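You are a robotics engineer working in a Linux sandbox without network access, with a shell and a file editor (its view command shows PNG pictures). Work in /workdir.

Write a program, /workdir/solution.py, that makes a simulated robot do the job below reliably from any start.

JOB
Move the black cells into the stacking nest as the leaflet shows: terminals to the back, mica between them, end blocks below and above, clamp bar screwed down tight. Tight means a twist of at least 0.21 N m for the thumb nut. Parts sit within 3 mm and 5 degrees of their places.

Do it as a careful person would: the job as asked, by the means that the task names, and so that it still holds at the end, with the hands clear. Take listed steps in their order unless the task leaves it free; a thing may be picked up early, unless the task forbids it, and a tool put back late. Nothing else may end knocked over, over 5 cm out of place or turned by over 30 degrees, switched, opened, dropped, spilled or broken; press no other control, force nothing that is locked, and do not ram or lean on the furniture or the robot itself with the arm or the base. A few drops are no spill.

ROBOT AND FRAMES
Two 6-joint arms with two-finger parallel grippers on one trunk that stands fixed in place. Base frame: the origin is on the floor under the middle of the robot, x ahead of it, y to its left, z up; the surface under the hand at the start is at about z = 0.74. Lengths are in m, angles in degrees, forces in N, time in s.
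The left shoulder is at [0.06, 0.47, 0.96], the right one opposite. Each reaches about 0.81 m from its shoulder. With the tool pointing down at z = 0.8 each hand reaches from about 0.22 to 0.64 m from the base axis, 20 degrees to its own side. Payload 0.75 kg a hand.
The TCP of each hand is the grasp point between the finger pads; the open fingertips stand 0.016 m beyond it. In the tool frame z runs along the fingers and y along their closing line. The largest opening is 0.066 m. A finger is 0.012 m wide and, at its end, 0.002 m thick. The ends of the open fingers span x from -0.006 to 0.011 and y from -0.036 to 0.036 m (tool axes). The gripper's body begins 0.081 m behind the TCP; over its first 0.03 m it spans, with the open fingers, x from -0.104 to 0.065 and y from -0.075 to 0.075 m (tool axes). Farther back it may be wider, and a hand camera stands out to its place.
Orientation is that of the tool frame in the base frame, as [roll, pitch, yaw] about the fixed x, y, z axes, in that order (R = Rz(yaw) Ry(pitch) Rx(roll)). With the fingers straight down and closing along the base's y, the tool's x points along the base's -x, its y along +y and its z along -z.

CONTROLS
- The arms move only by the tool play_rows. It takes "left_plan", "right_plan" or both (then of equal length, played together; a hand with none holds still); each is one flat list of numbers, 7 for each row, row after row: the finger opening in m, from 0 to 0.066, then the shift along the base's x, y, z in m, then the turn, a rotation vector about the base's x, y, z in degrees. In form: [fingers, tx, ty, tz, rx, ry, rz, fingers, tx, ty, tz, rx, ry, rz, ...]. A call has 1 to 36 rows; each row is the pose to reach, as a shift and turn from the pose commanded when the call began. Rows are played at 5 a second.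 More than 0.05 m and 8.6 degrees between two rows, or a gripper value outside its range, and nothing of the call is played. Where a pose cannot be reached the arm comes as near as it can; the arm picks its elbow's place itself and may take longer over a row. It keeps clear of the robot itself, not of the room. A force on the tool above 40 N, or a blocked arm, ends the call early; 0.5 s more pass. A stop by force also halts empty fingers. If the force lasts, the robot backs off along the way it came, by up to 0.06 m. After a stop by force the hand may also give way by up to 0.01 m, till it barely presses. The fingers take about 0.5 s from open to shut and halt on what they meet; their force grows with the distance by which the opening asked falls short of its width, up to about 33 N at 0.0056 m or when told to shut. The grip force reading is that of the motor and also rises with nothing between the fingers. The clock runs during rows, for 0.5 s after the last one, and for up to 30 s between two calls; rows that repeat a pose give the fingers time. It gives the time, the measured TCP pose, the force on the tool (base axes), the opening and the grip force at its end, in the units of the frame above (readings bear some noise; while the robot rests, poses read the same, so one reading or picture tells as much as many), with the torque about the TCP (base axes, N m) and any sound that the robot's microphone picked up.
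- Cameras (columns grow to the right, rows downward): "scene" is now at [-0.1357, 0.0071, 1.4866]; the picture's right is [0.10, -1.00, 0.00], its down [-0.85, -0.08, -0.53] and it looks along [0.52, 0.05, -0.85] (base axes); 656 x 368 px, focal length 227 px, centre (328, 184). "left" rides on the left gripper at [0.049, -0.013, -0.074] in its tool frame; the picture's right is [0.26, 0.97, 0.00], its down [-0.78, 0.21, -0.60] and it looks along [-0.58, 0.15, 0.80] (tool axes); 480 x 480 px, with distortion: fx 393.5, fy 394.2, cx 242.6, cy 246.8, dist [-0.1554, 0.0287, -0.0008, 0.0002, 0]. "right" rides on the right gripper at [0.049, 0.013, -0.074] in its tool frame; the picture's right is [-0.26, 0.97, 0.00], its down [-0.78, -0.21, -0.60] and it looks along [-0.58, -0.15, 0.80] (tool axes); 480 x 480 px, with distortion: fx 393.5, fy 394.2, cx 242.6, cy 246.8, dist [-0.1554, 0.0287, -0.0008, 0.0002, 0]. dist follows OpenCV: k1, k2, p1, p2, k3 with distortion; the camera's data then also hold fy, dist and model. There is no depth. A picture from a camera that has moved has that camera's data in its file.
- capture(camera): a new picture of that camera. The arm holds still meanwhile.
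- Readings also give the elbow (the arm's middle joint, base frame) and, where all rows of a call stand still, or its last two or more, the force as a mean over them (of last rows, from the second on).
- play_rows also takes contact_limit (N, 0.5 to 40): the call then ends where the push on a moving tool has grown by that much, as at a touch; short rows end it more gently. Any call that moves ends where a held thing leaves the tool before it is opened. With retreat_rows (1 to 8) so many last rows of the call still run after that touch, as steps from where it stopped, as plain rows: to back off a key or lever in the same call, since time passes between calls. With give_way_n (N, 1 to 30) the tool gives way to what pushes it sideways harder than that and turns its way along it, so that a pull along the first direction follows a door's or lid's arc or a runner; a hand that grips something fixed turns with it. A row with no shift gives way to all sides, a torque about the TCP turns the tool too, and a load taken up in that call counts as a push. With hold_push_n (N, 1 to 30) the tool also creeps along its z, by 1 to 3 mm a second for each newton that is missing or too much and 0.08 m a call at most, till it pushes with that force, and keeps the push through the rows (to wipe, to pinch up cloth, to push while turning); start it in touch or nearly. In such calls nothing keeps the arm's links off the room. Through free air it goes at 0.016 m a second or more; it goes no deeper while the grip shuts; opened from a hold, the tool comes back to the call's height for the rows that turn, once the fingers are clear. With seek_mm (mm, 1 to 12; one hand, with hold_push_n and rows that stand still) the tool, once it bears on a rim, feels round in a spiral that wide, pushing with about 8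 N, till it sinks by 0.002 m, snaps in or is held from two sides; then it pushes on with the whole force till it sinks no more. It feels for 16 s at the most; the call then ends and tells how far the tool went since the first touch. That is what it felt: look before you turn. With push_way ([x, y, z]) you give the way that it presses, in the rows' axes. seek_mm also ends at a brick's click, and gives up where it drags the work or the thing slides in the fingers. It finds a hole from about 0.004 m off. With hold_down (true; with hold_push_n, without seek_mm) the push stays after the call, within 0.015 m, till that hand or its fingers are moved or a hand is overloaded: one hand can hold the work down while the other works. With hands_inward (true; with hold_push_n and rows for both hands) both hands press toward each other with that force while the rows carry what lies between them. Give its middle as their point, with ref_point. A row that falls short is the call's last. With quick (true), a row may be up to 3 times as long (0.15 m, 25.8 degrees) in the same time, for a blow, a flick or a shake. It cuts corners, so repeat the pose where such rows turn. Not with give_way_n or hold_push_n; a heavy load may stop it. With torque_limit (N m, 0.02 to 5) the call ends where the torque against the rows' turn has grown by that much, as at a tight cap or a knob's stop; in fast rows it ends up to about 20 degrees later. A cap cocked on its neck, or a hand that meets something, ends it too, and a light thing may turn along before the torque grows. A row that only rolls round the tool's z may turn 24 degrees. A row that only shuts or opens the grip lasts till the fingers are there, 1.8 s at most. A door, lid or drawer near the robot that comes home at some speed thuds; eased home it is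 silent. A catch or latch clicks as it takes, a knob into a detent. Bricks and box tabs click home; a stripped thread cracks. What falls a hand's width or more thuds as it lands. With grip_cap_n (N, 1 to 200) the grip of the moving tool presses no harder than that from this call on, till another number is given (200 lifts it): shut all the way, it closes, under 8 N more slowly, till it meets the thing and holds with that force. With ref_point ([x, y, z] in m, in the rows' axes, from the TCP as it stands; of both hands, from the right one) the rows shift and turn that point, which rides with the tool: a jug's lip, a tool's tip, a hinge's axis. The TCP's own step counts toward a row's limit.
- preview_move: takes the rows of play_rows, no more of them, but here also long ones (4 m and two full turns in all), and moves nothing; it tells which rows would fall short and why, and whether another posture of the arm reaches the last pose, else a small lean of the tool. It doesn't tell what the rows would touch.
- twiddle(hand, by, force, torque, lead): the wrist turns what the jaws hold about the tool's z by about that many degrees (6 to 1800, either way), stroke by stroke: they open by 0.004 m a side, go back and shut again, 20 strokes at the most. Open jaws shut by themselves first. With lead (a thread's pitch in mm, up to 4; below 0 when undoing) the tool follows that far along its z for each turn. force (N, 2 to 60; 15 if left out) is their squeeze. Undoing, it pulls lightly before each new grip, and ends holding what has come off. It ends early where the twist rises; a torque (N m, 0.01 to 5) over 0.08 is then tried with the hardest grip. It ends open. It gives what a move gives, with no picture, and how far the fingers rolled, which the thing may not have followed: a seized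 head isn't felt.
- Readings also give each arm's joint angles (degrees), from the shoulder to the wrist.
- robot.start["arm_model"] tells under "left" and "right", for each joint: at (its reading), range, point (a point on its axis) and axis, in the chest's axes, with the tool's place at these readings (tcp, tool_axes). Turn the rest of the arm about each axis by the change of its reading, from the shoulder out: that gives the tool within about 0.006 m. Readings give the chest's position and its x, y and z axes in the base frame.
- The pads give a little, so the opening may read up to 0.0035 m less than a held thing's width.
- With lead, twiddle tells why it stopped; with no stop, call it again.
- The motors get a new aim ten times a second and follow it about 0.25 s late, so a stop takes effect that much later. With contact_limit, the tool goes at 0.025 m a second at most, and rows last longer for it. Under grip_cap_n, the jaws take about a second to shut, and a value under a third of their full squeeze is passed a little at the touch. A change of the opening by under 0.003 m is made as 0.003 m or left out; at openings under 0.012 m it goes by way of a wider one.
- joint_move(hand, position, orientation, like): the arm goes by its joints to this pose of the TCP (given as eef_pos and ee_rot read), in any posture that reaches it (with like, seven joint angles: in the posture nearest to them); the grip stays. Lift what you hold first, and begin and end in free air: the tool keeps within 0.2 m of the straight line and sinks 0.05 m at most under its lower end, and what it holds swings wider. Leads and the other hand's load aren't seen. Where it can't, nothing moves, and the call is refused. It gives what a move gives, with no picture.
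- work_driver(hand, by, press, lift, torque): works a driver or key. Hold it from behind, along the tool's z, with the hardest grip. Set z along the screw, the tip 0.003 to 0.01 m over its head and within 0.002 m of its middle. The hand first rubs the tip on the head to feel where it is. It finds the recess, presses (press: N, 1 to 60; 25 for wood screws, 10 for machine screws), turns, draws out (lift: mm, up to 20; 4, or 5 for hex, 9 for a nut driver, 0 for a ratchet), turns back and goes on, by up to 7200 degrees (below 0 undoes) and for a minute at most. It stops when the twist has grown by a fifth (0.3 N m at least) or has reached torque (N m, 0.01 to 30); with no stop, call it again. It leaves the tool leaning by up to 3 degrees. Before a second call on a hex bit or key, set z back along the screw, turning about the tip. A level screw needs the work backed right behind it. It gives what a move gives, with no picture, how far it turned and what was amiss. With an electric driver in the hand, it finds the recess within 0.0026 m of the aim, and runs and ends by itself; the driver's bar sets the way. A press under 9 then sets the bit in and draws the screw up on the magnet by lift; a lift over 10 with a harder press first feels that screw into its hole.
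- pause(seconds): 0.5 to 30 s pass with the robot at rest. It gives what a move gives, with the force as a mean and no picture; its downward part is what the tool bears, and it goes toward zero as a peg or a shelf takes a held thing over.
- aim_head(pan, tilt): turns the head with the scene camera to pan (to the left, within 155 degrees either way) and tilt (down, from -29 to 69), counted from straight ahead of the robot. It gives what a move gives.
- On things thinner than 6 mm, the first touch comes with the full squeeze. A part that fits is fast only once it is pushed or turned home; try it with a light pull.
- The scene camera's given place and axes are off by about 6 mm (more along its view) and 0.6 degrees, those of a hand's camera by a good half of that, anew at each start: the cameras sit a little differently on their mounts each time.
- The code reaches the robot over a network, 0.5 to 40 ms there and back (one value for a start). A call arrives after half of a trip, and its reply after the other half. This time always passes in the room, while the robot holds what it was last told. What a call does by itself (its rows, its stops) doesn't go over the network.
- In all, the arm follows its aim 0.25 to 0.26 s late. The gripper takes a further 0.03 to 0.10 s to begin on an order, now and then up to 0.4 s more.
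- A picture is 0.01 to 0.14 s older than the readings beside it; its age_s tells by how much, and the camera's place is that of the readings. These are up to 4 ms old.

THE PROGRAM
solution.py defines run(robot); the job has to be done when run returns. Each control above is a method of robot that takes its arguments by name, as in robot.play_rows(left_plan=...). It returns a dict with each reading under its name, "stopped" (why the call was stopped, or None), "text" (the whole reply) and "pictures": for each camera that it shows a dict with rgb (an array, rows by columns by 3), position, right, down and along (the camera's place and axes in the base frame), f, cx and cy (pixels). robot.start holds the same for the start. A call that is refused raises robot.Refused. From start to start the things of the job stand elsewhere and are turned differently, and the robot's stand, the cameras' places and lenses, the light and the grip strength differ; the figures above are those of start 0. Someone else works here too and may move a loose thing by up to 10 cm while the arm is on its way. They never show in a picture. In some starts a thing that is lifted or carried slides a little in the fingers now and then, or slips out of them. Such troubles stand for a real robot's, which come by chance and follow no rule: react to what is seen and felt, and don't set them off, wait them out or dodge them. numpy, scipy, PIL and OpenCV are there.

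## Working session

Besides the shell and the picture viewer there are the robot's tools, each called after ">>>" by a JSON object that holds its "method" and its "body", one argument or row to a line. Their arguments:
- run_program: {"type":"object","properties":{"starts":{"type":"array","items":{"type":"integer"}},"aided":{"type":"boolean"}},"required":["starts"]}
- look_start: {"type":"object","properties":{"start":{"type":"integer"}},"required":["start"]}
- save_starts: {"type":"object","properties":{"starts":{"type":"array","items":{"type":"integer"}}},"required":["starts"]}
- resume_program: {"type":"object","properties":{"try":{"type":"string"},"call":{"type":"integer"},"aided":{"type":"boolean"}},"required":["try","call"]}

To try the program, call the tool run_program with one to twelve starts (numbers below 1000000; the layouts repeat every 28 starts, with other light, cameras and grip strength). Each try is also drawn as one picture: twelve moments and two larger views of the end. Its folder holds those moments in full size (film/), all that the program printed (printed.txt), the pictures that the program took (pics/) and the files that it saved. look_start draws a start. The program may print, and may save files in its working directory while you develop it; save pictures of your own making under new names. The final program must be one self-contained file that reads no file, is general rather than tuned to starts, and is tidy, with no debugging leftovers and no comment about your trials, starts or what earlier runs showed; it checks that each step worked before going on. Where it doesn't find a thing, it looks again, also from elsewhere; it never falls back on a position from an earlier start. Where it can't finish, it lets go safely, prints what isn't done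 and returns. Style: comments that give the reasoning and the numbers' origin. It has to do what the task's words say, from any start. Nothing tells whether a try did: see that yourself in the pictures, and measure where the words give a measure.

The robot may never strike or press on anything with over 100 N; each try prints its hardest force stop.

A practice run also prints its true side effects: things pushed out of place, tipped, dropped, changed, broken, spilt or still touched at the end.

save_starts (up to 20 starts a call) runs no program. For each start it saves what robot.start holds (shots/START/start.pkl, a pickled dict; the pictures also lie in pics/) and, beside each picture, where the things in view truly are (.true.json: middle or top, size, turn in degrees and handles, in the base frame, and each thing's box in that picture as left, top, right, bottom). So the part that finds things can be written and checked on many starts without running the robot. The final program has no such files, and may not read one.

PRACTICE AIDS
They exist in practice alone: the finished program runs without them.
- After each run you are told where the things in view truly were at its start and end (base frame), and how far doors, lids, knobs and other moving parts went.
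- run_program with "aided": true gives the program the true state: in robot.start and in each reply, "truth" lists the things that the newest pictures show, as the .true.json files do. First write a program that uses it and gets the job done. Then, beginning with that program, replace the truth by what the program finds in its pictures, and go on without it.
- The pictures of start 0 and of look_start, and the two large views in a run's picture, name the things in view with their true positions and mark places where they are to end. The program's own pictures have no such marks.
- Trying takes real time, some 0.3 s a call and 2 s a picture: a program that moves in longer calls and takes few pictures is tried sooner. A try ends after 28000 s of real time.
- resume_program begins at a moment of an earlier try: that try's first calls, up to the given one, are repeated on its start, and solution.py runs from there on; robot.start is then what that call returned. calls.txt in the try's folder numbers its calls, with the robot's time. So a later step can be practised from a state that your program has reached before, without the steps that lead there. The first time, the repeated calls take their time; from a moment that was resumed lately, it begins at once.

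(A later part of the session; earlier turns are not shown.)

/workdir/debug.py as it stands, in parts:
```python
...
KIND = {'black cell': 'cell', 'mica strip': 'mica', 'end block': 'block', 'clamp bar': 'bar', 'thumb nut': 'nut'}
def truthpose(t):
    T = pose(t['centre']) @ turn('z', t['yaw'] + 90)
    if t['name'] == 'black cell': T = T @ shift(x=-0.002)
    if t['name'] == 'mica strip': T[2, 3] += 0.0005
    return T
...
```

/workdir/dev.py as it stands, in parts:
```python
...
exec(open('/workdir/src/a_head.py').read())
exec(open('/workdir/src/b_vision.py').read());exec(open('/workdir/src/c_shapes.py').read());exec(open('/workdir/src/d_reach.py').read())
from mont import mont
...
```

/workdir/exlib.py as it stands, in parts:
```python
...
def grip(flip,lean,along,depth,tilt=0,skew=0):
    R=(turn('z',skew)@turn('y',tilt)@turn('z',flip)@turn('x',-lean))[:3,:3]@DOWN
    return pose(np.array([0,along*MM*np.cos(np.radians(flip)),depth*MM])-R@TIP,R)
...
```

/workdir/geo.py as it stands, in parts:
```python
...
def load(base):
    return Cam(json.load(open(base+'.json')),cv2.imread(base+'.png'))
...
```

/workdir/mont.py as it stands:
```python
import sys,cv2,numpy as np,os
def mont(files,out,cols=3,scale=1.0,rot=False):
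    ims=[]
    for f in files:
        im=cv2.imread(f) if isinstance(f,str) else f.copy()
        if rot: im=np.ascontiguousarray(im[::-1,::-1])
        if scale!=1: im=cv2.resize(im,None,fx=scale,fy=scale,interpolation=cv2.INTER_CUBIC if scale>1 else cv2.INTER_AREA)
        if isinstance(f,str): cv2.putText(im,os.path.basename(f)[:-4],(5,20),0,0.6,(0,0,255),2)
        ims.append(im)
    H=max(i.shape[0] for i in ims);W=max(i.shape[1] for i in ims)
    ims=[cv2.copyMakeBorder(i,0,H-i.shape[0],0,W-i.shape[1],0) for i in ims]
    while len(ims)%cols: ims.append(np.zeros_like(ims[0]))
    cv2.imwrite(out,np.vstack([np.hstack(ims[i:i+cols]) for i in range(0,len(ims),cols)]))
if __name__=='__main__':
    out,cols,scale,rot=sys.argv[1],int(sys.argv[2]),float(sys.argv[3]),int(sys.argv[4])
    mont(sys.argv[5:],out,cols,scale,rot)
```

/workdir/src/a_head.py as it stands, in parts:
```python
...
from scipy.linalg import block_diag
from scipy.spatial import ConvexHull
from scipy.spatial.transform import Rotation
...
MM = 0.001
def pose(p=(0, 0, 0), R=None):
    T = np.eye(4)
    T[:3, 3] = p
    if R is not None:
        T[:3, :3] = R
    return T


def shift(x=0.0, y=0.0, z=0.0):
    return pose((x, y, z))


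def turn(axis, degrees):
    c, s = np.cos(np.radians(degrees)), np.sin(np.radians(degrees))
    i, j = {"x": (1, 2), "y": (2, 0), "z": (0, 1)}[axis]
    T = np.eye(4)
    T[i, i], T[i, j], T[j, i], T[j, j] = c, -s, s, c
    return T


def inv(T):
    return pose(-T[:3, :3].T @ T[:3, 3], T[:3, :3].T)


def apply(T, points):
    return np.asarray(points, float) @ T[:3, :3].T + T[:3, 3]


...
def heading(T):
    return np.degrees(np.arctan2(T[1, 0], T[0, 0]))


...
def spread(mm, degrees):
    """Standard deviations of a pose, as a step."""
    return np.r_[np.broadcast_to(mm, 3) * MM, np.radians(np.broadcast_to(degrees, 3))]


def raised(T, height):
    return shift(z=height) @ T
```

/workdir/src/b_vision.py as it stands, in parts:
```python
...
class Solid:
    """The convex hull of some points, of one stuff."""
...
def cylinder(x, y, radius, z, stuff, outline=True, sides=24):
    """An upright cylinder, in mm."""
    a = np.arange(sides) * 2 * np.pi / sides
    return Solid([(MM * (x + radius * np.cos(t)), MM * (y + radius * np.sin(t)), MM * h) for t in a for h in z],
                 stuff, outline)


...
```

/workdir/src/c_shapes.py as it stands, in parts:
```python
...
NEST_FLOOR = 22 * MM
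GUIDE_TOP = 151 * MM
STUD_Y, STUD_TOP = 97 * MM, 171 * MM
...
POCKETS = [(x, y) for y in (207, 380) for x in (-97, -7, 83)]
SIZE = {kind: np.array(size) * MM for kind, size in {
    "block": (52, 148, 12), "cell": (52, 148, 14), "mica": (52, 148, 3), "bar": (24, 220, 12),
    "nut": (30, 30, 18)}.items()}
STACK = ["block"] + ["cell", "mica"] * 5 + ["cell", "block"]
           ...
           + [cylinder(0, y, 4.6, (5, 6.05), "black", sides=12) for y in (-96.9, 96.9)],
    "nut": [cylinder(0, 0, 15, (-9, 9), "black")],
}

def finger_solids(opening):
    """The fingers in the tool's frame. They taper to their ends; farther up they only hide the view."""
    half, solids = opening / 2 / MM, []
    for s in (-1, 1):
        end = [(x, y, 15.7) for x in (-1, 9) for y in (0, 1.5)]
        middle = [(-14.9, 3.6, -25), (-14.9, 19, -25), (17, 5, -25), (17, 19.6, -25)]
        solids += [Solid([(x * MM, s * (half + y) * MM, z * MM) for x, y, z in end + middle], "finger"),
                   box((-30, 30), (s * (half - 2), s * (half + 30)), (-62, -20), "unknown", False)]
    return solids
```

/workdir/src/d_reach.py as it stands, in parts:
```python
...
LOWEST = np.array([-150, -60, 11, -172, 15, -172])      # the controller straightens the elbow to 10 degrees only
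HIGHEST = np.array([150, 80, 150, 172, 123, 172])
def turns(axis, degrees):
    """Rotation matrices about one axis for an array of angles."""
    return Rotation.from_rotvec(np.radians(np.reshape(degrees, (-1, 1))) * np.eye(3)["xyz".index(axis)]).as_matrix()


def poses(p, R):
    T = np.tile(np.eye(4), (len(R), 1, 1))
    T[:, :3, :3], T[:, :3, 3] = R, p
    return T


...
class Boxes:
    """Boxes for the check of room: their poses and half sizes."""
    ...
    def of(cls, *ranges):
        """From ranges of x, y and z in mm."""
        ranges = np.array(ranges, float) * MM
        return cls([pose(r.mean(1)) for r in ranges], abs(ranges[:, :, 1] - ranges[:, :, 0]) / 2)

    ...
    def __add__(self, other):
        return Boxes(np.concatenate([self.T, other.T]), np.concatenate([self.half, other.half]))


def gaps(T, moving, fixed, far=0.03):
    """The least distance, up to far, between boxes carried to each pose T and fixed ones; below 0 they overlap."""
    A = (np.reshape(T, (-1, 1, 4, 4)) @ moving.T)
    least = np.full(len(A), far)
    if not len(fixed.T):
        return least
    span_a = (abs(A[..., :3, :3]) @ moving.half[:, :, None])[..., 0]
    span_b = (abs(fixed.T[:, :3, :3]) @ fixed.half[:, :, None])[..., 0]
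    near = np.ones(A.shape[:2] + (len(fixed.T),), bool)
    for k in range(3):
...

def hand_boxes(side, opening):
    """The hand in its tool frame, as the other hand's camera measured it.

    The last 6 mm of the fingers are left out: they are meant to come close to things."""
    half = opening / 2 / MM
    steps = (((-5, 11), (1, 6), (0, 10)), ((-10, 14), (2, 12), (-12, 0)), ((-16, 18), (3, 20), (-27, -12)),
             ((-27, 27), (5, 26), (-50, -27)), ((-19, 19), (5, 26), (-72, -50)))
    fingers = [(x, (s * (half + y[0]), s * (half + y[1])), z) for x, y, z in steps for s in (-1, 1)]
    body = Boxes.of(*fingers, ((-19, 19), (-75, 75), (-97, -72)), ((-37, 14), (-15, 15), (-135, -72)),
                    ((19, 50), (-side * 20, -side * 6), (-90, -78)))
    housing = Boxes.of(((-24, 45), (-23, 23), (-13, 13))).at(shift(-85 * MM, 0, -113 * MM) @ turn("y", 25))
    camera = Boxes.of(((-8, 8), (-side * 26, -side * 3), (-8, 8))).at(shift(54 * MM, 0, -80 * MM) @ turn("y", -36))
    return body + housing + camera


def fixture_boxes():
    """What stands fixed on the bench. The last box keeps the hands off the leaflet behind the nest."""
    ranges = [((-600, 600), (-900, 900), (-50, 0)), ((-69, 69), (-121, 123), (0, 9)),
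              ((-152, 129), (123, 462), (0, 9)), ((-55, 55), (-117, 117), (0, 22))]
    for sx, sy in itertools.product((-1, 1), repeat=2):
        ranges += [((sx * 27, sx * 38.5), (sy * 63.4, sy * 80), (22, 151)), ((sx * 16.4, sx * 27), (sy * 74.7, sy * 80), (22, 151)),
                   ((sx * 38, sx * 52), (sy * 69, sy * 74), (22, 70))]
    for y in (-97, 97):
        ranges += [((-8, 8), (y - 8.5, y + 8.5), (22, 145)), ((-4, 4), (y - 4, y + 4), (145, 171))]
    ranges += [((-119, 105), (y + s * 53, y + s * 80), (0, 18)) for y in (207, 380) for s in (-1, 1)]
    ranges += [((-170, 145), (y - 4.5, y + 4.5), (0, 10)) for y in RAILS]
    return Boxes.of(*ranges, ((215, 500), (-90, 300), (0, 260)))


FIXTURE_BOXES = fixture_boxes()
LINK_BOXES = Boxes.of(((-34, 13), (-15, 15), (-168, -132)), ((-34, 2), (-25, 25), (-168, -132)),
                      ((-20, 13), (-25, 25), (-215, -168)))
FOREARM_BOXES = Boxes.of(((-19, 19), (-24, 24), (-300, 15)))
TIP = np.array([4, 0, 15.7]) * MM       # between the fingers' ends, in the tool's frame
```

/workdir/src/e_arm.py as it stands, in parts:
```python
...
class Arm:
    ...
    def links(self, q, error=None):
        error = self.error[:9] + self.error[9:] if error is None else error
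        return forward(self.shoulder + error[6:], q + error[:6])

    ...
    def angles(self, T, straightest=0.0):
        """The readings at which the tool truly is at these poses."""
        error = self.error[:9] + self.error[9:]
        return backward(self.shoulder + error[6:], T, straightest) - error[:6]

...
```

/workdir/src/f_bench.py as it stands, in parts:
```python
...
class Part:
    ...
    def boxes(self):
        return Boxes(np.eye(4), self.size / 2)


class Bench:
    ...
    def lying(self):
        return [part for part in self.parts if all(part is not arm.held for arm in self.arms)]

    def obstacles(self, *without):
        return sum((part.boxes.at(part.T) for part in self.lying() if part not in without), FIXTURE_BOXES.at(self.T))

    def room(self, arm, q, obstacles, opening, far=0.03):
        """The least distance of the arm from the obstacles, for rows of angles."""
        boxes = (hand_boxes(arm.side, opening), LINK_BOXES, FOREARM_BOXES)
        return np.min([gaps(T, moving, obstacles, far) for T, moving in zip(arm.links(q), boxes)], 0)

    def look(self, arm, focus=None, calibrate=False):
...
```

View /workdir/start0/pics/000_scene.png

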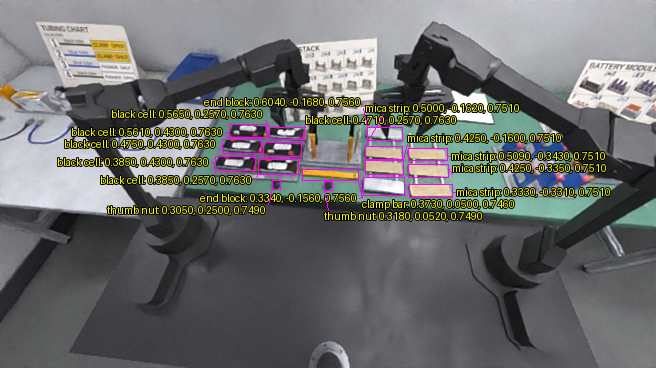

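```bash
cd /workdir && python3 - <<'E'
import re
s=open('src/c_shapes.py').read()
a=s.index('def finger_solids')
s=s[:a]+'''def finger_solids(opening):
    """The fingers in the tool's frame. They taper to their ends; farther up they only hide the view."""
    end = [(x, y, 15.7) for x in (-1, 9) for y in (0, 1.5)]
    middle = [(-14.9, 3.6, -25), (-14.9, 19, -25), (17, 5, -25), (17, 19.6, -25)]
    root = [(x, y, -42) for x in (-21.5, 21.5) for y in (5, 26)] + [(x, y, -72) for x in (-19, 19) for y in (7, 26)]
    return [Solid((np.array(points) * MM + (0, opening / 2, 0)) * (1, s, 1), "finger", outline)
            for s in (-1, 1) for points, outline in ((end + middle, True), (middle + root, False))]
'''
s=s.replace('''"nut": [cylinder(0, 0, 15, (-9, 9), "black")],''','''"nut": [cylinder(0, 0, 15, (-4.5, 9), "black"), cylinder(0, 0, 8.5, (-9, -4.5), "black")],''')
open('src/c_shapes.py','w').write(s)
E
ls runs/009_start16/pics/*.png | tail -22; cat runs/009_start16/calls.txt | cut -c1-150 | sed -n 55,100p; cat shots/1/pics/000_scene.true.json | head -c 1500; echo; python3 mont.py tmp/a.png 3 1.0 1 runs/009_start16/pics/{063,065,070,073}_left.png $(ls runs/009_start16/pics/*_left.png | tail -6 | head -2)
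```

```text
runs/009_start16/pics/022_left.png
runs/009_start16/pics/027_left.png
runs/009_start16/pics/033_left.png
runs/009_start16/pics/039_left.png
runs/009_start16/pics/042_left.png
runs/009_start16/pics/045_left.png
runs/009_start16/pics/047_left.png
runs/009_start16/pics/049_left.png
runs/009_start16/pics/052_left.png
runs/009_start16/pics/056_left.png
runs/009_start16/pics/058_left.png
runs/009_start16/pics/063_left.png
runs/009_start16/pics/065_left.png
runs/009_start16/pics/071_left.png
runs/009_start16/pics/077_left.png
runs/009_start16/pics/082_left.png
runs/009_start16/pics/086_left.png
runs/009_start16/pics/089_left.png
runs/009_start16/pics/091_left.png
runs/009_start16/pics/093_left.png
runs/009_start16/pics/095_left.png
runs/009_start16/pics/097_left.png
55 68.8 s play_rows
56 69.8 s play_rows
57 70.7 s play_rows
58 71.7 s play_rows
59 71.7 s capture
60 73.0 s play_rows
61 74.0 s play_rows
62 75.0 s play_rows
63 75.9 s play_rows
64 75.9 s capture
65 77.3 s play_rows
66 78.2 s play_rows
67 79.2 s play_rows
68 79.2 s capture
69 80.8 s play_rows
70 81.7 s play_rows
71 82.8 s play_rows
72 82.9 s capture
73 159.8 s twiddle
74 159.8 s capture
75 161.9 s twiddle
76 161.9 s capture
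77 164.0 s twiddle
78 164.0 s capture
79 166.1 s twiddle
80 166.1 s capture
81 168.2 s twiddle
82 168.2 s capture
{"time_s": 0.0, "things": [{"name": "end block", "centre": [0.377, -0.215, 0.756], "size": [0.148, 0.052, 0.012], "yaw": -94.0, "tilt": 0, "foot_top_z": [0.75, 0.762], "box": [399, 209, 442, 231]}, {"name": "black cell", "centre": [0.435, 0.207, 0.763], "size": [0.148, 0.056, 0.014], "yaw": -90.0, "tilt": 0, "foot_top_z": [0.756, 0.77], "box": [295, 180, 333, 197]}, {"name": "mica strip", "centre": [0.382, -0.388, 0.751], "size": [0.148, 0.052, 0.003], "yaw": -87.0, "tilt": 0, "foot_top_z": [0.75, 0.753], "box": [447, 218, 494, 237]}, {"name": "black cell", "centre": [0.521, 0.207, 0.763], "size": [0.148, 0.056, 0.014], "yaw": 90.0, "tilt": 0, "foot_top_z": [0.756, 0.77], "box": [301, 165, 337, 181]}, {"name": "mica strip", "centre": [0.478, -0.215, 0.751], "size": [0.148, 0.052, 0.003], "yaw": -92.0, "tilt": 0, "foot_top_z": [0.75, 0.753], "box": [400, 190, 439, 208]}, {"name": "black cell", "centre": [0.615, 0.207, 0.763], "size": [0.148, 0.056, 0.014], "yaw": -90.0, "tilt": 0, "foot_top_z": [0.756, 0.77], "box": [307, 152, 341, 166]}, {"name": "mica strip", "centre": [0.465, -0.385, 0.751], "size": [0.148, 0.052, 0.003], "yaw": -98.0, "tilt": 0, "foot_top_z": [0.75, 0.753], "box": [444, 198, 487, 220]}, {"name": "black cell", "centre": [0.435, 0.38, 0.763], "size": [0.148, 0.056, 0.014], "yaw": -90.0, "tilt": 0, "foot_top_z": [0.756, 0.77], "box": [256, 174, 293, 190]}, {"name": "mica strip", "centre": [0.559, -0.217, 0.751], "size": [0.148, 0.052, 0.003], "yaw": -88.0, "t[ WARN:0@0.068] global loadsave.cpp:275 findDecoder imread_('runs/009_start16/pics/070_left.png'): can't open/read file: check file path/integrity
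Traceback (most recent call last):
  File "/workdir/mont.py", line 16, in <module>
    mont(sys.argv[5:],out,cols,scale,rot)
    ~~~~^^^^^^^^^^^^^^^^^^^^^^^^^^^^^^^^^
  File "/workdir/mont.py", line 6, in mont
    if rot: im=np.ascontiguousarray(im[::-1,::-1])
                                    ~~^^^^^^^^^^^
TypeError: 'NoneType' object is not subscriptable
```

```bash
cd /workdir && python3 mont.py tmp/a.png 3 1.0 1 runs/009_start16/pics/{063,065,071,086,089,091}_left.png; python3 - <<'E'
import json
for s in range(28):
    T=json.load(open(f'/workdir/shots/{s}/pics/000_scene.true.json'))['things']
    import numpy as np
    c=np.array([t['centre'] for t in T if t['name']=='black cell']).mean(0); n=(round(c[0]+0.007,2),round(c[1]-0.2935,2))
    b=max([t for t in T if t['name']=='end block'],key=lambda t:t['centre'][0])
    print(s,n,len(T),'block',b['centre'],b['yaw'],b['tilt'],'nuts',[t['centre'][:2] for t in T if t['name']=='thumb nut'],'mica',[(t['centre'],t['yaw'],t['tilt']) for t in T if t['name']=='mica strip' and (t['tilt']>1 or t['centre'][0]-n[0]>0.1)])
E
```

```text
0 (np.float64(0.48), np.float64(0.05)) 16 block [0.604, -0.168, 0.756] -92.0 0 nuts [[0.305, 0.25], [0.318, 0.052]] mica []
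1 (np.float64(0.53), np.float64(-0.0)) 16 block [0.637, -0.216, 0.756] -90.0 0 nuts [[0.367, -0.039], [0.355, 0.158]] mica []
2 (np.float64(0.48), np.float64(0.05)) 16 block [0.596, -0.16, 0.756] -78.0 0 nuts [[0.304, 0.24], [0.326, 0.084]] mica [([0.433, -0.366, 0.75], -89.0, 7)]
3 (np.float64(0.48), np.float64(0.05)) 16 block [0.67, -0.147, 0.746] -89.0 0 nuts [[0.581, 0.103], [0.296, 0.029]] mica []
4 (np.float64(0.48), np.float64(0.05)) 16 block [0.615, -0.165, 0.756] -110.0 0 nuts [[0.296, 0.368], [0.308, -0.018]] mica []
5 (np.float64(0.48), np.float64(0.05)) 16 block [0.605, -0.135, 0.756] -113.0 0 nuts [[0.305, 0.143], [0.312, 0.09]] mica []
6 (np.float64(0.48), np.float64(0.1)) 15 block [0.595, -0.11, 0.756] -90.0 0 nuts [[0.32, 0.17]] mica [([0.324, -0.315, 0.75], -90.0, 6)]
7 (np.float64(0.43), np.float64(0.1)) 16 block [0.58, -0.082, 0.755] -89.0 19 nuts [[0.274, 0.119], [0.275, 0.015]] mica []
8 (np.float64(0.48), np.float64(0.05)) 16 block [0.651, -0.161, 0.751] -92.0 12 nuts [[0.305, 0.136], [0.317, 0.026]] mica []
9 (np.float64(0.48), np.float64(0.15)) 16 block [0.591, -0.061, 0.756] -100.0 0 nuts [[0.305, 0.176], [0.306, 0.414]] mica []
10 (np.float64(0.48), np.float64(-0.15)) 16 block [0.609, -0.358, 0.756] -93.0 0 nuts [[0.306, -0.004], [0.608, -0.23]] mica []
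11 (np.float64(0.43), np.float64(0.1)) 16 block [0.538, -0.115, 0.756] -87.0 0 nuts [[0.539, 0.036], [0.262, 0.273]] mica []
12 (np.float64(0.48), np.float64(0.15)) 16 block [0.632, -0.091, 0.754] -90.0 19 nuts [[0.599, 0.113], [0.589, 0.171]] mica []
13 (np.float64(0.43), np.float64(0.1)) 16 block [0.595, -0.108, 0.752] -85.0 11 nuts [[0.261, 0.139], [0.27, 0.042]] mica [([0.467, -0.317, 0.75], -91.0, 7)]
14 (np.float64(0.53), np.float64(-0.0)) 16 block [0.654, -0.239, 0.756] -93.0 0 nuts [[0.351, -0.004], [0.353, 0.155]] mica []
15 (np.float64(0.48), np.float64(0.05)) 16 block [0.666, -0.151, 0.746] -79.0 0 nuts [[0.59, 0.022], [0.302, -0.009]] mica [([0.532, -0.366, 0.75], -90.0, 7)]
16 (np.float64(0.43), np.float64(0.1)) 16 block [0.544, -0.092, 0.756] -86.0 0 nuts [[0.272, 0.151], [0.28, 0.069]] mica []
17 (np.float64(0.53), np.float64(-0.0)) 16 block [0.637, -0.208, 0.756] -93.0 0 nuts [[0.64, -0.076], [0.355, 0.178]] mica []
18 (np.float64(0.48), np.float64(0.05)) 16 block [0.624, -0.156, 0.756] -72.0 0 nuts [[0.314, 0.139], [0.327, -0.004]] mica []
19 (np.float64(0.43), np.float64(0.1)) 16 block [0.557, -0.14, 0.756] -94.0 0 nuts [[0.27, 0.055], [0.559, 0.137]] mica [([0.261, -0.318, 0.75], -91.0, 7)]
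20 (np.float64(0.43), np.float64(0.1)) 16 block [0.576, -0.099, 0.756] -67.0 11 nuts [[0.261, 0.098], [0.572, 0.134]] mica []
21 (np.float64(0.48), np.float64(0.05)) 16 block [0.601, -0.187, 0.756] -90.0 0 nuts [[0.319, -0.045], [0.306, 0.02]] mica []
22 (np.float64(0.48), np.float64(0.05)) 16 block [0.636, -0.17, 0.753] -118.0 5 nuts [[0.575, -0.048], [0.302, 0.128]] mica [([0.334, -0.365, 0.75], -92.0, 6)]
23 (np.float64(0.43), np.float64(-0.1)) 16 block [0.574, -0.299, 0.756] -71.0 0 nuts [[0.54, -0.086], [0.584, -0.165]] mica [([0.273, -0.517, 0.75], -86.0, 6)]
24 (np.float64(0.53), np.float64(-0.0)) 16 block [0.654, -0.207, 0.756] -91.0 0 nuts [[0.352, 0.12], [0.359, 0.029]] mica []
25 (np.float64(0.43), np.float64(-0.1)) 16 block [0.642, -0.275, 0.746] -120.0 0 nuts [[0.26, -0.104], [0.265, -0.169]] mica []
26 (np.float64(0.53), np.float64(0.1)) 16 block [0.643, -0.105, 0.756] -94.0 0 nuts [[0.355, 0.176], [0.649, 0.123]] mica []
27 (np.float64(0.48), np.float64(0.15)) 16 block [0.61, -0.059, 0.756] -101.0 0 nuts [[0.311, 0.115], [0.296, 0.359]] mica [([0.627, -0.231, 0.751], -91.0, 20)]
```

View /workdir/tmp/a.png

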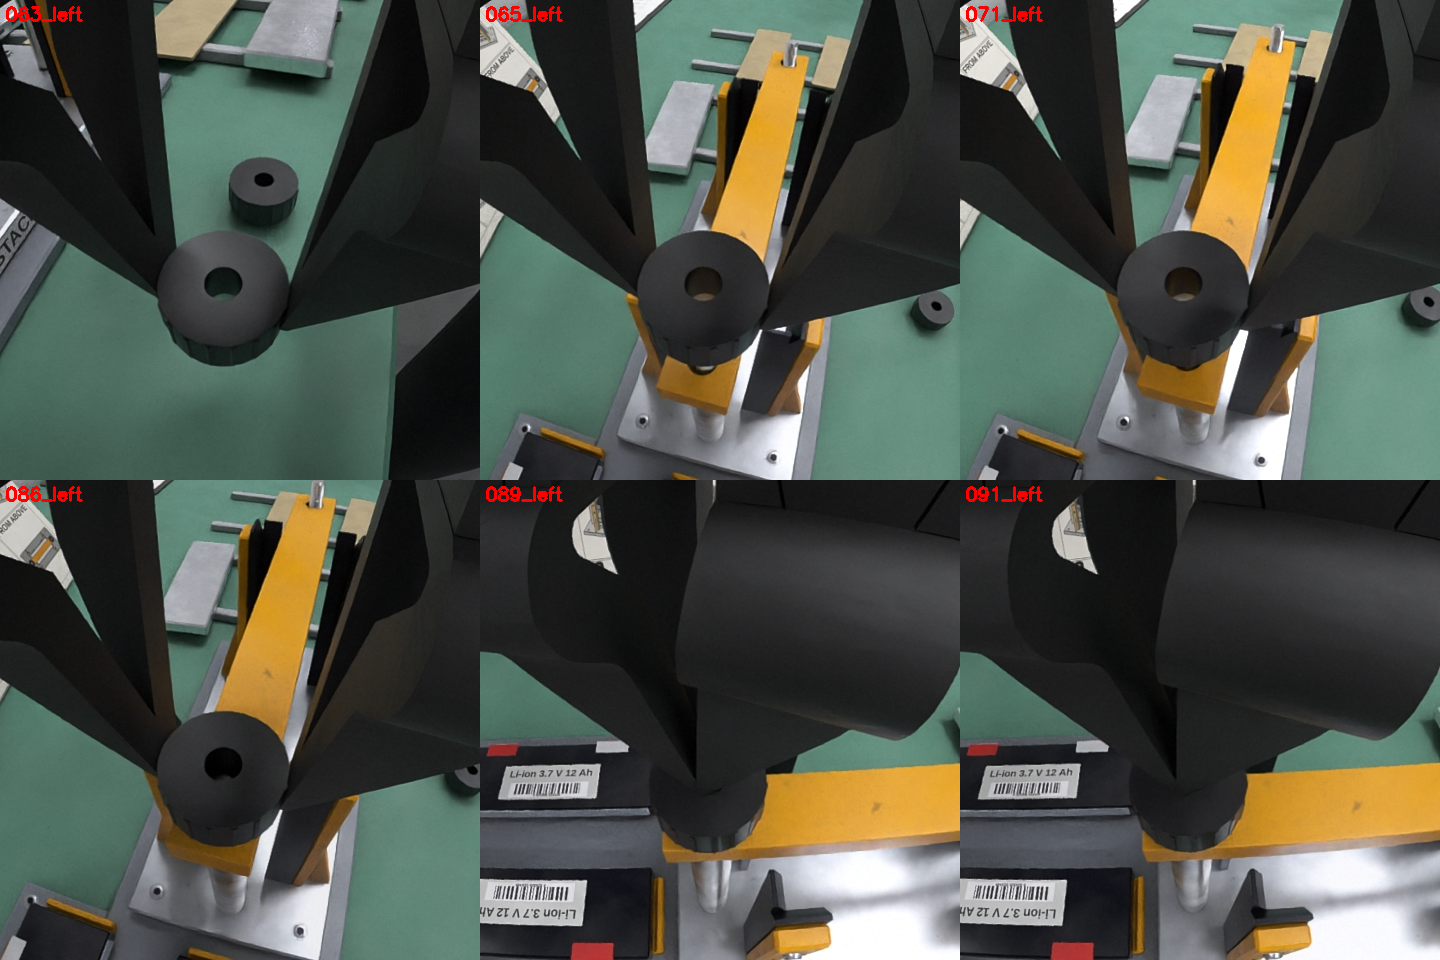

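```bash
cd /workdir && python3 - <<'E'
s=open('src/d_reach.py').read()
s=s.replace('''        return Boxes(np.concatenate([self.T, other.T]), np.concatenate([self.half, other.half]))
''','''        return Boxes(np.concatenate([self.T, other.T]), np.concatenate([self.half, other.half]))

    def top(self, points):
        """The height of the highest box over or under each point."""
        top = np.full(points.shape[:-1], -1.0)
        for T, half in zip(self.T, self.half):
            local, up = (points - T[:3, 3]) @ T[:3, :3], T[2, :3] + 1e-9
            ends = (np.sign(up) * half - local) / up, (-np.sign(up) * half - local) / up
            leave, enter = ends[0].min(-1), ends[1].max(-1)
            top = np.where(enter < leave, np.maximum(top, points[..., 2] + leave), top)
        return top
''')
a=s.index('def hand_boxes'); b=s.index('def fixture_boxes')
s=s[:a]+'''def finger_boxes(opening):
    """The fingers in the tool's frame, without their last 6 mm: those are meant to come close to things."""
    half = opening / 2 / MM
    steps = (((-4, 11), (1, 6), (0, 10)), ((-9, 14), (2, 12), (-12, 0)), ((-16, 18), (3, 20), (-27, -12)),
             ((-25, 25), (5, 26), (-50, -27)), ((-19, 19), (5, 26), (-72, -50)))
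    return Boxes.of(*((x, (s * (half + y[0]), s * (half + y[1])), z) for x, y, z in steps for s in (-1, 1)))


def body_boxes(side):
    """The rest of the hand in its tool frame, as the other hand's camera measured it."""
    body = Boxes.of(((-19, 19), (-75, 75), (-97, -72)), ((-37, 14), (-15, 15), (-135, -72)),
                    ((19, 50), (-side * 20, -side * 6), (-90, -78)))
    housing = Boxes.of(((-24, 45), (-23, 23), (-13, 13))).at(shift(-85 * MM, 0, -113 * MM) @ turn("y", 25))
    camera = Boxes.of(((-8, 8), (-side * 26, -side * 3), (-8, 8))).at(shift(54 * MM, 0, -80 * MM) @ turn("y", -36))
    return body + housing + camera


'''+s[b:]
open('src/d_reach.py','w').write(s)
s=open('src/f_bench.py').read()
s=s.replace('''        boxes = (hand_boxes(arm.side, opening), LINK_BOXES, FOREARM_BOXES)
        return np.min([gaps(T, moving, obstacles, far) for T, moving in zip(arm.links(q), boxes)], 0)
''','''        tool, link, forearm = arm.links(q)
        return np.min([gaps(tool, finger_boxes(opening), obstacles, far) + 3 * MM,      # their boxes are ample
                       gaps(tool, body_boxes(arm.side), obstacles, far), gaps(link, LINK_BOXES, obstacles, far),
                       gaps(forearm, FOREARM_BOXES, obstacles, far)], 0)
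''')
open('src/f_bench.py','w').write(s)
E
cat > src/g_plan.py <<'E'


# ---------------------------------------------------------------------------
# Planning: which arm takes which part how, and whether it has to lay it down on
# the way, for the other arm or for a better grip. Each choice has a cost; one
# more lift costs LIFT, and what can't be done costs infinitely much.
# ---------------------------------------------------------------------------
LIFT = 3.0
HOVER = 30 * MM                         # the hand comes straight down from this far above
TURNS = {"cell": [0], "mica": [0, 180], "block": [0, 180], "bar": [0, 180], "nut": range(0, 360, 15)}
DEPTH = {"cell": -4 * MM, "block": -4 * MM, "mica": -4 * MM, "bar": -2 * MM, "nut": -2 * MM}


def jaws_for(kind):
    """The opening that passes a part's sides; a cell's terminals stand out by 4 mm."""
    return min(0.066, SIZE[kind][0] + 16 * MM)


def make_grips(kind, yaws, leans, alongs, tilts=(0,), skews=(0,)):
    """Poses of the tool in a part's frame, and their costs.

    A lean about the closing line keeps the pads flat on the part's sides; tilt and skew don't."""
    yaw, lean, along, tilt, skew = np.array(list(itertools.product(yaws, leans, alongs, tilts, skews)), float).T
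    down = np.array([[0, 1, 0], [1, 0, 0], [0, 0, -1.0]])
    R = turns("z", skew) @ turns("y", tilt) @ turns("z", yaw) @ turns("x", -lean) @ down
    depth = DEPTH[kind] - SIZE[kind][0] / 2 * np.tan(np.radians(abs(tilt)))
    weight = 0.1 if kind == "mica" else 0.6             # a heavy part held off its middle may swing down
    cost = weight * (along / 50) ** 2 + 0.3 * (lean / 45) ** 2 + 0.3 * abs(tilt) + 0.15 * abs(skew)
    return poses(np.c_[0 * along, along * MM, depth] - R @ TIP, R), cost


def grips_for(kind, awkward=False):
    if kind == "nut":
        return make_grips(kind, TURNS[kind], range(-60, 61, 5), [0])
    if awkward:
        return make_grips(kind, (0, 180), range(-60, 61, 10), range(-60, 61, 15), range(-20, 21, 4), range(-32, 33, 8))
    return make_grips(kind, (0, 180), range(-54, 55, 3), range(-60, 61, 6))


def tip_corners(opening):
    return np.array([(x * MM, s * opening / 2, TIP[2], 1) for s in (-1, 1) for x in (-1, 9)]).T


def strain(bench, arm, T, obstacles, opening):
    """The cost of tool poses: it rises as the elbow gets straight or the room gets tight."""
    q = arm.angles(T)
    cost = np.full(len(q), np.inf)
    some = np.flatnonzero(((q > LOWEST + 5) & (q < HIGHEST - 5)).all(1))
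    for chunk in np.array_split(some, len(some) // 1000 + 1):
        if len(chunk):
            room = bench.room(arm, q[chunk], obstacles, opening, far=10 * MM)
            tight = np.maximum(10 * MM - room, 0) / (7 * MM)
            cost[chunk] = np.where(room > 2.5 * MM, tight ** 2 + np.maximum(32 - q[chunk, 2], 0) ** 2 / 15 ** 2, np.inf)
    return cost


def reach_for(bench, arm, part, T, grips):
    """The costs of holding a part that lies at T by these grips, and the tool's poses.

    Where the finger ends would meet what is under them, the tool stays that much higher."""
    tools, cost = T @ grips, np.full(len(grips), np.inf)
    some = np.flatnonzero(arm.angles(tools)[:, 2] > LOWEST[2])
    if not len(some):
        return cost, tools
    obstacles, opening = bench.obstacles(part), jaws_for(part.kind)
    ends = (tools[some] @ np.c_[tip_corners(opening + 3 * MM), tip_corners(part.size[0])])[:, :3].transpose(0, 2, 1)
    lift = np.maximum((obstacles.top(ends) - ends[..., 2]).max(1), 0)
    tools[some, 2, 3] += lift
    # How far the higher finger reaches down the part's side.
    heights = (inv(T) @ tools[some] @ tip_corners(part.size[0]))[:, 2].reshape(-1, 2, 2)
    bite = part.size[2] / 2 - (0.75 * heights.min(2) + 0.25 * heights.max(2)).max(1)
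    some, bite = some[bite > 1.5 * MM], bite[bite > 1.5 * MM]
    enough = min(8 * MM, part.size[2] + 2 * MM)
    cost[some] = 3 * np.maximum(1 - bite / enough, 0) ** 2 + np.maximum(
        *(strain(bench, arm, raised(tools[some], h), obstacles, opening) for h in (0, HOVER)))
    return cost, tools


class Plan:
    """The ways by which a part gets to its seat, the pose in which it is to end."""

    def __init__(self, bench, kind, seat):
        self.bench, self.kind, self.seat = bench, kind, seat
        self.grips, self.effort = grips_for(kind)
        self.direct = {arm: self.to_seat(arm, self.grips)[0] for arm in bench.arms}
        self.spot_costs = {}

    def to_seat(self, arm, grips):
        """For each grip: the cost of lowering the part to its seat, and its pose where it is let go.

        A slab may go down between the guides tilted a little, and fall the last bit, to save reach."""
        size, slab = SIZE[self.kind], self.kind in STACK
        obstacles, opening = self.bench.obstacles(*self.bench.loose()), size[0] + 10 * MM
        entry = self.bench.T[2, 3] + (GUIDE_TOP if slab else STUD_TOP) + size[2] / 2 + 10 * MM - self.seat[2, 3]
        best, releases = np.full(len(grips), np.inf), np.tile(self.seat, (len(grips), 1, 1))
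        for yaw, tilt in itertools.product(TURNS[self.kind], (0, -4, -8) if slab else (0,)):
            if abs(tilt) > 4 and self.kind != "mica":   # a thick part would come too near to both guides
                continue
            T = self.seat @ turn("y", tilt) @ turn("z", yaw)
            lowest = size[0] / 2 * np.sin(np.radians(abs(tilt))) + 0 * best
            if slab:                                    # the finger ends stay above the layer beneath
                ends = (T @ grips @ tip_corners(size[0]))[:, 2].min(1)
                lowest = np.maximum(lowest, self.seat[2, 3] - size[2] / 2 - ends)
            some, worst = np.flatnonzero(best > 0.1 * abs(tilt)), np.zeros(len(grips))
            for height in np.r_[np.arange(entry, 45 * MM, -12 * MM), np.arange(min(entry, 40 * MM), -3 * MM, -4 * MM)]:
                if not len(some):
                    break
                at = np.tile(T, (len(some), 1, 1))
                at[:, 2, 3] += np.maximum(height, lowest[some] + MM)
                worst[some] = np.maximum(worst[some], strain(self.bench, arm, at @ grips[some], obstacles, opening))
                cost = worst[some] + 0.1 * abs(tilt) + (max(height, 0) / (12 * MM)) ** 1.5
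                better = (cost < best[some]) & (height < (41 * MM if slab else 4 * MM))
                best[some[better]], releases[some[better]] = cost[better], at[better]
                some = some[np.isfinite(cost)]
        return best, releases

    def spots(self, part):
        """Free places to lay the part down, and the costs from there on."""
        if part not in self.spot_costs:
            places = [(-110, y, 0) for y in (-100, -50, 0, 50)]
            if self.kind != "nut":
                places = ([(x, y, 16) for x, y in POCKETS] + places * (self.kind != "mica")
                          + [(x, y, 10) for x in range(-140, 61, 40) for y in (-195, -210, -385)])
            self.spot_costs[part] = []
            for place in places:
                T = self.bench.T @ shift(*np.array(place) * MM) @ shift(z=part.size[2] / 2)
                if gaps(T, part.boxes, self.bench.obstacles(part, fixed=False))[0] < 8 * MM:
                    continue
                for yaw in (0, 180) if self.kind == "cell" else (0,):
                    costs = [np.inf]
                    for arm, direct in self.direct.items():
                        some = np.flatnonzero(np.isfinite(direct))
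                        some = some[np.argsort(direct[some] + self.effort[some])[:300]]
                        if len(some):
                            there = reach_for(self.bench, arm, part, T @ turn("z", yaw), self.grips[some])[0]
                            costs.append((there + direct[some] + self.effort[some]).min())
                    if np.isfinite(min(costs)):
                        self.spot_costs[part] += [(LIFT + min(costs), T @ turn("z", yaw + t)) for t in TURNS[self.kind]]
            self.spot_costs[part].sort(key=lambda spot: spot[0])
        return self.spot_costs[part]

    def to_spot(self, arm, part, grips):
        """For each grip: the cost of the way through the best place to lay the part down, and the tool's pose there."""
        best, tools = np.full(len(grips), np.inf), np.tile(np.eye(4), (len(grips), 1, 1))
        for onward, T in self.spots(part):
            some = np.flatnonzero(best > onward + 0.3)
            if len(some):
                cost, there = reach_for(self.bench, arm, part, T, grips[some])
                better = cost + onward < best[some]
                best[some[better]], tools[some[better]] = cost[better] + onward, there[better]
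        return best, tools

    def choose(self, parts, arms, near=None):
        """The cheapest way to begin: (cost, part, arm, pose of the tool at the grip).

        Detours and awkward grips are only looked at where nothing cheaper is left. near: the tool's pose, if it is there already."""
        best = (np.inf, None, None, None)
        for least, awkward, detour in ((0, False, False), (LIFT + 0.5, False, True), (LIFT + 2, True, True)):
            for part, arm in itertools.product(parts, arms):
                if best[0] < least:
                    return best
                grips, effort = grips_for(self.kind, True) if awkward else (self.grips, self.effort)
                cost, tools = reach_for(self.bench, arm, part, part.T, grips)
                cost += effort
                if near is not None:
                    cost += 2 * np.linalg.norm(tools[:, :3, :3] - near[:3, :3], axis=(1, 2))
                if detour:
                    cost[np.argsort(cost)[200:]] = np.inf
                    some = np.flatnonzero(np.isfinite(cost))
                    if len(some):
                        cost[some] += self.to_spot(arm, part, grips[some])[0]
                else:
                    cost += self.direct[arm]
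                if cost.min() < best[0]:
                    best = (cost.min(), part, arm, tools[cost.argmin()])
        return best
E
python3 - <<'E'
s=open('/workdir/src/f_bench.py').read()
s=s.replace('''    def obstacles(self, *without):
        return sum((part.boxes.at(part.T) for part in self.lying() if part not in without), FIXTURE_BOXES.at(self.T))
''','''    def loose(self, kind=None):
        return [part for part in self.parts if not part.placed and kind in (None, part.kind)]

    def obstacles(self, *without, fixed=True):
        return sum((part.boxes.at(part.T) for part in self.lying() if part not in without),
                   FIXTURE_BOXES.at(self.T) if fixed else Boxes())

    def resting(self, part, T):
        """The pose in which the part would lie at T's place and heading: its middle as low as what is under it allows."""
        T = pose(T[:3, 3]) @ turn("z", heading(T))
        grid = np.array([(x, y, 0) for x in np.linspace(-0.5, 0.5, 14) for y in np.linspace(-0.47, 0.47, 25)]) * part.size
        under = self.obstacles(part).top(apply(T, grid))
        # The underside is the plane over all these points that is lowest in the middle.
        z, a, b = linprog([1, 0, 0], -np.c_[np.ones(len(grid)), grid[:, :2]], -under, bounds=(None, None)).x
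        T[2, 3] = z + part.size[2] / 2 * np.sqrt(1 + a * a + b * b)
        return T @ turn("y", -np.degrees(np.arctan(a))) @ turn("x", np.degrees(np.arctan(b)))
''')
open('/workdir/src/f_bench.py','w').write(s)
s=open('/workdir/src/a_head.py').read()
s=s.replace("from scipy.spatial import ConvexHull","from scipy.optimize import linprog\nfrom scipy.spatial import ConvexHull")
open('/workdir/src/a_head.py','w').write(s)
E
cat > dev.py <<'E'
import pickle,json,sys,time,glob
for _f in sorted(glob.glob('/workdir/src/[a-z]_*.py'))+['/workdir/debug.py']: exec(compile(open(_f).read(),_f,'exec'))
from mont import mont
def toolpose(r,h): return pose(r[h+'_eef_pos'],Rotation.from_euler('xyz',r[h+'_ee_rot'],degrees=True).as_matrix())
class Fake:
    def __init__(s,n): s.start=pickle.load(open(f'/workdir/shots/{n}/start.pkl','rb'))
def truths(n):
    TT={}
    for c in('scene','left','right'):
        for t in json.load(open(f'/workdir/shots/{n}/pics/000_{c}.true.json'))['things']: TT[tuple(t['centre'])]=t
    return list(TT.values())
def truebench(n):
    B=Bench(Fake(n)); TT=truths(n)
    c=np.array([t['centre'] for t in TT if t['name']=='black cell']).mean(0)
    B.T=shift(round(c[0]+0.007,2),round(c[1]-0.2935,2),0.74)
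    B.parts=[Part(KIND[t['name']],truthpose(t),spread([2,2,1],[1,1,2])) for t in TT]
    for p,t in zip(B.parts,TT):
        if t['tilt']>1: p.T=B.resting(p,p.T)
    return B
def describe(part,T,tool):
    G=inv(T)@tool; R=G[:3,:3]@np.array([[0,1,0],[1,0,0],[0,0,-1.]]); a=Rotation.from_matrix(R).as_euler('xyz',degrees=True); tip=apply(G,TIP)*1000
    return f'lean{-a[0]:.0f} tilt{a[1]:.0f} yaw{a[2]:.0f} al{tip[1]:.0f} d{tip[2]:.1f}'
E
cat > pl2.py <<'E'
from dev import *
for n in map(int,sys.argv[1:]):
    B=truebench(n); print('== start',n,B.T[:2,3].round(2).tolist()); z=NEST_FLOOR; t0=time.time(); legs=0
    for i,kind in enumerate(STACK+['bar','nut','nut']):
        if kind=='nut': seat=B.T@shift(0,STUD_Y*(1 if i==14 else -1),0.174)
        else: seat=B.T@shift(z=z+SIZE[kind][2]/2); z+=SIZE[kind][2]
        if not B.loose(kind): print('none',kind); continue
        P=Plan(B,kind,seat); line=f'{i:2d} {kind:5s}'
        for k in range(4):
            cost,part,arm,tool=P.choose(B.loose(kind),B.arms)
            if part is None: line+=' NO WAY'; part=B.loose(kind)[0]; break
            legs+=1; G=(inv(part.T)@tool)[None]
            line+=f' [{cost:.1f}] {arm.name[0]} at{(apply(inv(B.T),part.T[:3,3])[:2]*1000).round().astype(int)} {describe(part,part.T,tool)} b{arm.angles(tool)[0,2]:.0f}'
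            c,rel=P.to_seat(arm,G); c2,tl=P.to_spot(arm,part,G) if c[0]>LIFT else ([np.inf],None)
            if c[0]<=c2[0]:
                line+=f' -> seat c{c[0]:.1f} drop{(rel[0][2,3]-seat[2,3])*1000:.0f} tilt{np.degrees(np.arcsin(rel[0][2,0])):.0f} b{arm.angles(rel[0]@G[0])[0,2]:.0f}'; break
            part.T=B.resting(part,tl[0]@inv(G[0])); line+=' -> spot'
        part.T,part.placed=seat,True
        print(line)
    print('legs',legs,'time',round(time.time()-t0))
E
python3 pl2.py 0 1
```

```text
== start 0 [0.48, 0.05]
 0 block NO WAY
 1 cell  NO WAY
 2 mica  NO WAY
 3 cell  NO WAY
 4 mica  NO WAY
 5 cell  NO WAY
 6 mica  NO WAY
 7 cell  NO WAY
 8 mica  NO WAY
 9 cell  NO WAY
10 mica  NO WAY
11 cell  NO WAY
12 block NO WAY
13 bar   NO WAY
14 nut   NO WAY
15 nut   NO WAY
legs 0 time 66
== start 1 [0.53, -0.0]
 0 block NO WAY
 1 cell  NO WAY
 2 mica  NO WAY
 3 cell  NO WAY
 4 mica  NO WAY
 5 cell  NO WAY
 6 mica  NO WAY
 7 cell  NO WAY
 8 mica  NO WAY
 9 cell  NO WAY
10 mica  NO WAY
11 cell  NO WAY
12 block NO WAY
13 bar   NO WAY
14 nut   NO WAY
15 nut   NO WAY
legs 0 time 56/workdir/src/g_plan.py:100: RuntimeWarning: invalid value encountered in multiply
  lowest = size[0] / 2 * np.sin(np.radians(abs(tilt))) + 0 * best
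```

```bash
cd /workdir && sed -i 's/lowest = size\[0\] \/ 2 \* np.sin(np.radians(abs(tilt))) + 0 \* best/lowest = np.full(len(grips), size[0] \/ 2 * np.sin(np.radians(abs(tilt))))/' src/g_plan.py && python3 pl2.py 0 1
```

```text
== start 0 [0.48, 0.05]
 0 block NO WAY
 1 cell  [0.7] l at[-97 207] lean24 tilt0 yaw0 al-42 d-4.0 b106 -> seat c0.1 drop1 tilt0 b42
 2 mica  [3.6] r at[  29 -393] lean45 tilt0 yaw180 al54 d-4.0 b82 -> seat c2.8 drop16 tilt8 b32
 3 cell  [0.5] l at[ -7 207] lean24 tilt0 yaw0 al-42 d-4.0 b74 -> seat c0.0 drop1 tilt0 b42
 4 mica  [2.5] r at[-147 -381] lean39 tilt0 yaw0 al-48 d-4.0 b110 -> seat c2.2 drop10 tilt-8 b27
 5 cell  [0.1] l at[ 83 207] lean-9 tilt0 yaw180 al12 d-4.0 b58 -> seat c0.0 drop1 tilt0 b43
 6 mica  [1.9] r at[ -55 -385] lean21 tilt0 yaw0 al18 d-4.0 b90 -> seat c1.8 drop9 tilt-8 b30
 7 cell  [0.0] l at[-97 380] lean-12 tilt0 yaw180 al0 d-4.0 b116 -> seat c0.0 drop1 tilt0 b42
 8 mica  [1.0] r at[ -55 -210] lean-30 tilt0 yaw0 al-0 d-4.0 b94 -> seat c0.7 drop8 tilt4 b33
 9 cell  [0.0] l at[ -7 380] lean-12 tilt0 yaw180 al0 d-4.0 b94 -> seat c0.0 drop1 tilt0 b40
10 mica  [0.2] r at[  20 -212] lean-36 tilt0 yaw0 al6 d-4.0 b76 -> seat c0.0 drop6 tilt0 b32
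11 cell  [0.0] l at[ 83 380] lean-12 tilt0 yaw180 al0 d-4.0 b65 -> seat c0.0 drop1 tilt0 b39
12 block [0.2] r at[ 124 -218] lean-36 tilt0 yaw0 al-0 d-4.0 b41 -> seat c0.0 drop2 tilt0 b34
13 bar   [0.4] l at[-107    0] lean-12 tilt0 yaw0 al-6 d-2.0 b40 -> seat c0.0 drop1 tilt0 b37
14 nut   [0.0] l at[-175  200] lean-0 tilt0 yaw60 al-0 d-2.0 b113 -> seat c0.0 drop1 tilt0 b45
15 nut   [0.0] r at[-162    2] lean-10 tilt0 yaw-120 al0 d-2.0 b48 -> seat c0.0 drop1 tilt0 b34
legs 15 time 16
== start 1 [0.53, -0.0]
 0 block NO WAY
 1 cell  NO WAY
 2 mica  [5.6] r at[  29 -217] lean45 tilt0 yaw180 al54 d-4.0 b58 -> seat c4.2 drop24 tilt8 b30
 3 cell  [6.9] l at[-97 380] lean51 tilt0 yaw0 al-54 d-4.0 b103 -> seat c5.8 drop32 tilt4 b31
 4 mica  [4.1] r at[-148 -388] lean21 tilt0 yaw0 al18 d-4.0 b107 -> seat c4.0 drop20 tilt-8 b30
 5 cell  [3.6] l at[ -7 380] lean51 tilt0 yaw0 al-54 d-4.0 b79 -> seat c2.4 drop12 tilt4 b31
 6 mica  [1.9] r at[ -52 -215] lean21 tilt0 yaw0 al18 d-4.0 b52 -> seat c1.8 drop9 tilt-8 b29
 7 cell  [2.4] l at[ 83 207] lean-27 tilt0 yaw180 al6 d-4.0 b37 -> seat c2.3 drop12 tilt4 b28
 8 mica  [0.9] r at[ -65 -385] lean-30 tilt0 yaw0 al-0 d-4.0 b100 -> seat c0.8 drop8 tilt4 b30
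 9 cell  [3.8] l at[ -7 207] lean-0 tilt0 yaw0 al-0 d-4.0 b58 -> spot [0.8] l at[-97 207] lean-33 tilt0 yaw180 al-6 d-4.0 b97 -> seat c0.7 drop3 tilt4 b31
10 mica  [0.4] r at[  63 -387] lean-39 tilt0 yaw0 al12 d-4.0 b62 -> seat c0.2 drop7 tilt0 b30
11 cell  [3.4] l at[ 83 380] lean-0 tilt0 yaw0 al-0 d-4.0 b45 -> spot [0.4] l at[-97 207] lean-42 tilt0 yaw180 al-18 d-4.0 b98 -> seat c0.1 drop1 tilt0 b31
12 block [4.6] r at[ 107 -216] lean-30 tilt0 yaw-8 al-15 d-4.0 b36 -> seat c0.1 drop2 tilt0 b34
13 bar   [1.1] l at[-107    0] lean-36 tilt0 yaw180 al48 d-2.0 b79 -> seat c0.2 drop1 tilt0 b44
14 nut   [0.0] l at[-163  -39] lean-15 tilt0 yaw45 al0 d-2.0 b41 -> seat c0.0 drop1 tilt0 b36
15 nut   [0.3] r at[-175  158] lean45 tilt0 yaw-90 al0 d-2.0 b43 -> seat c0.0 drop1 tilt0 b38
legs 16 time 41
```

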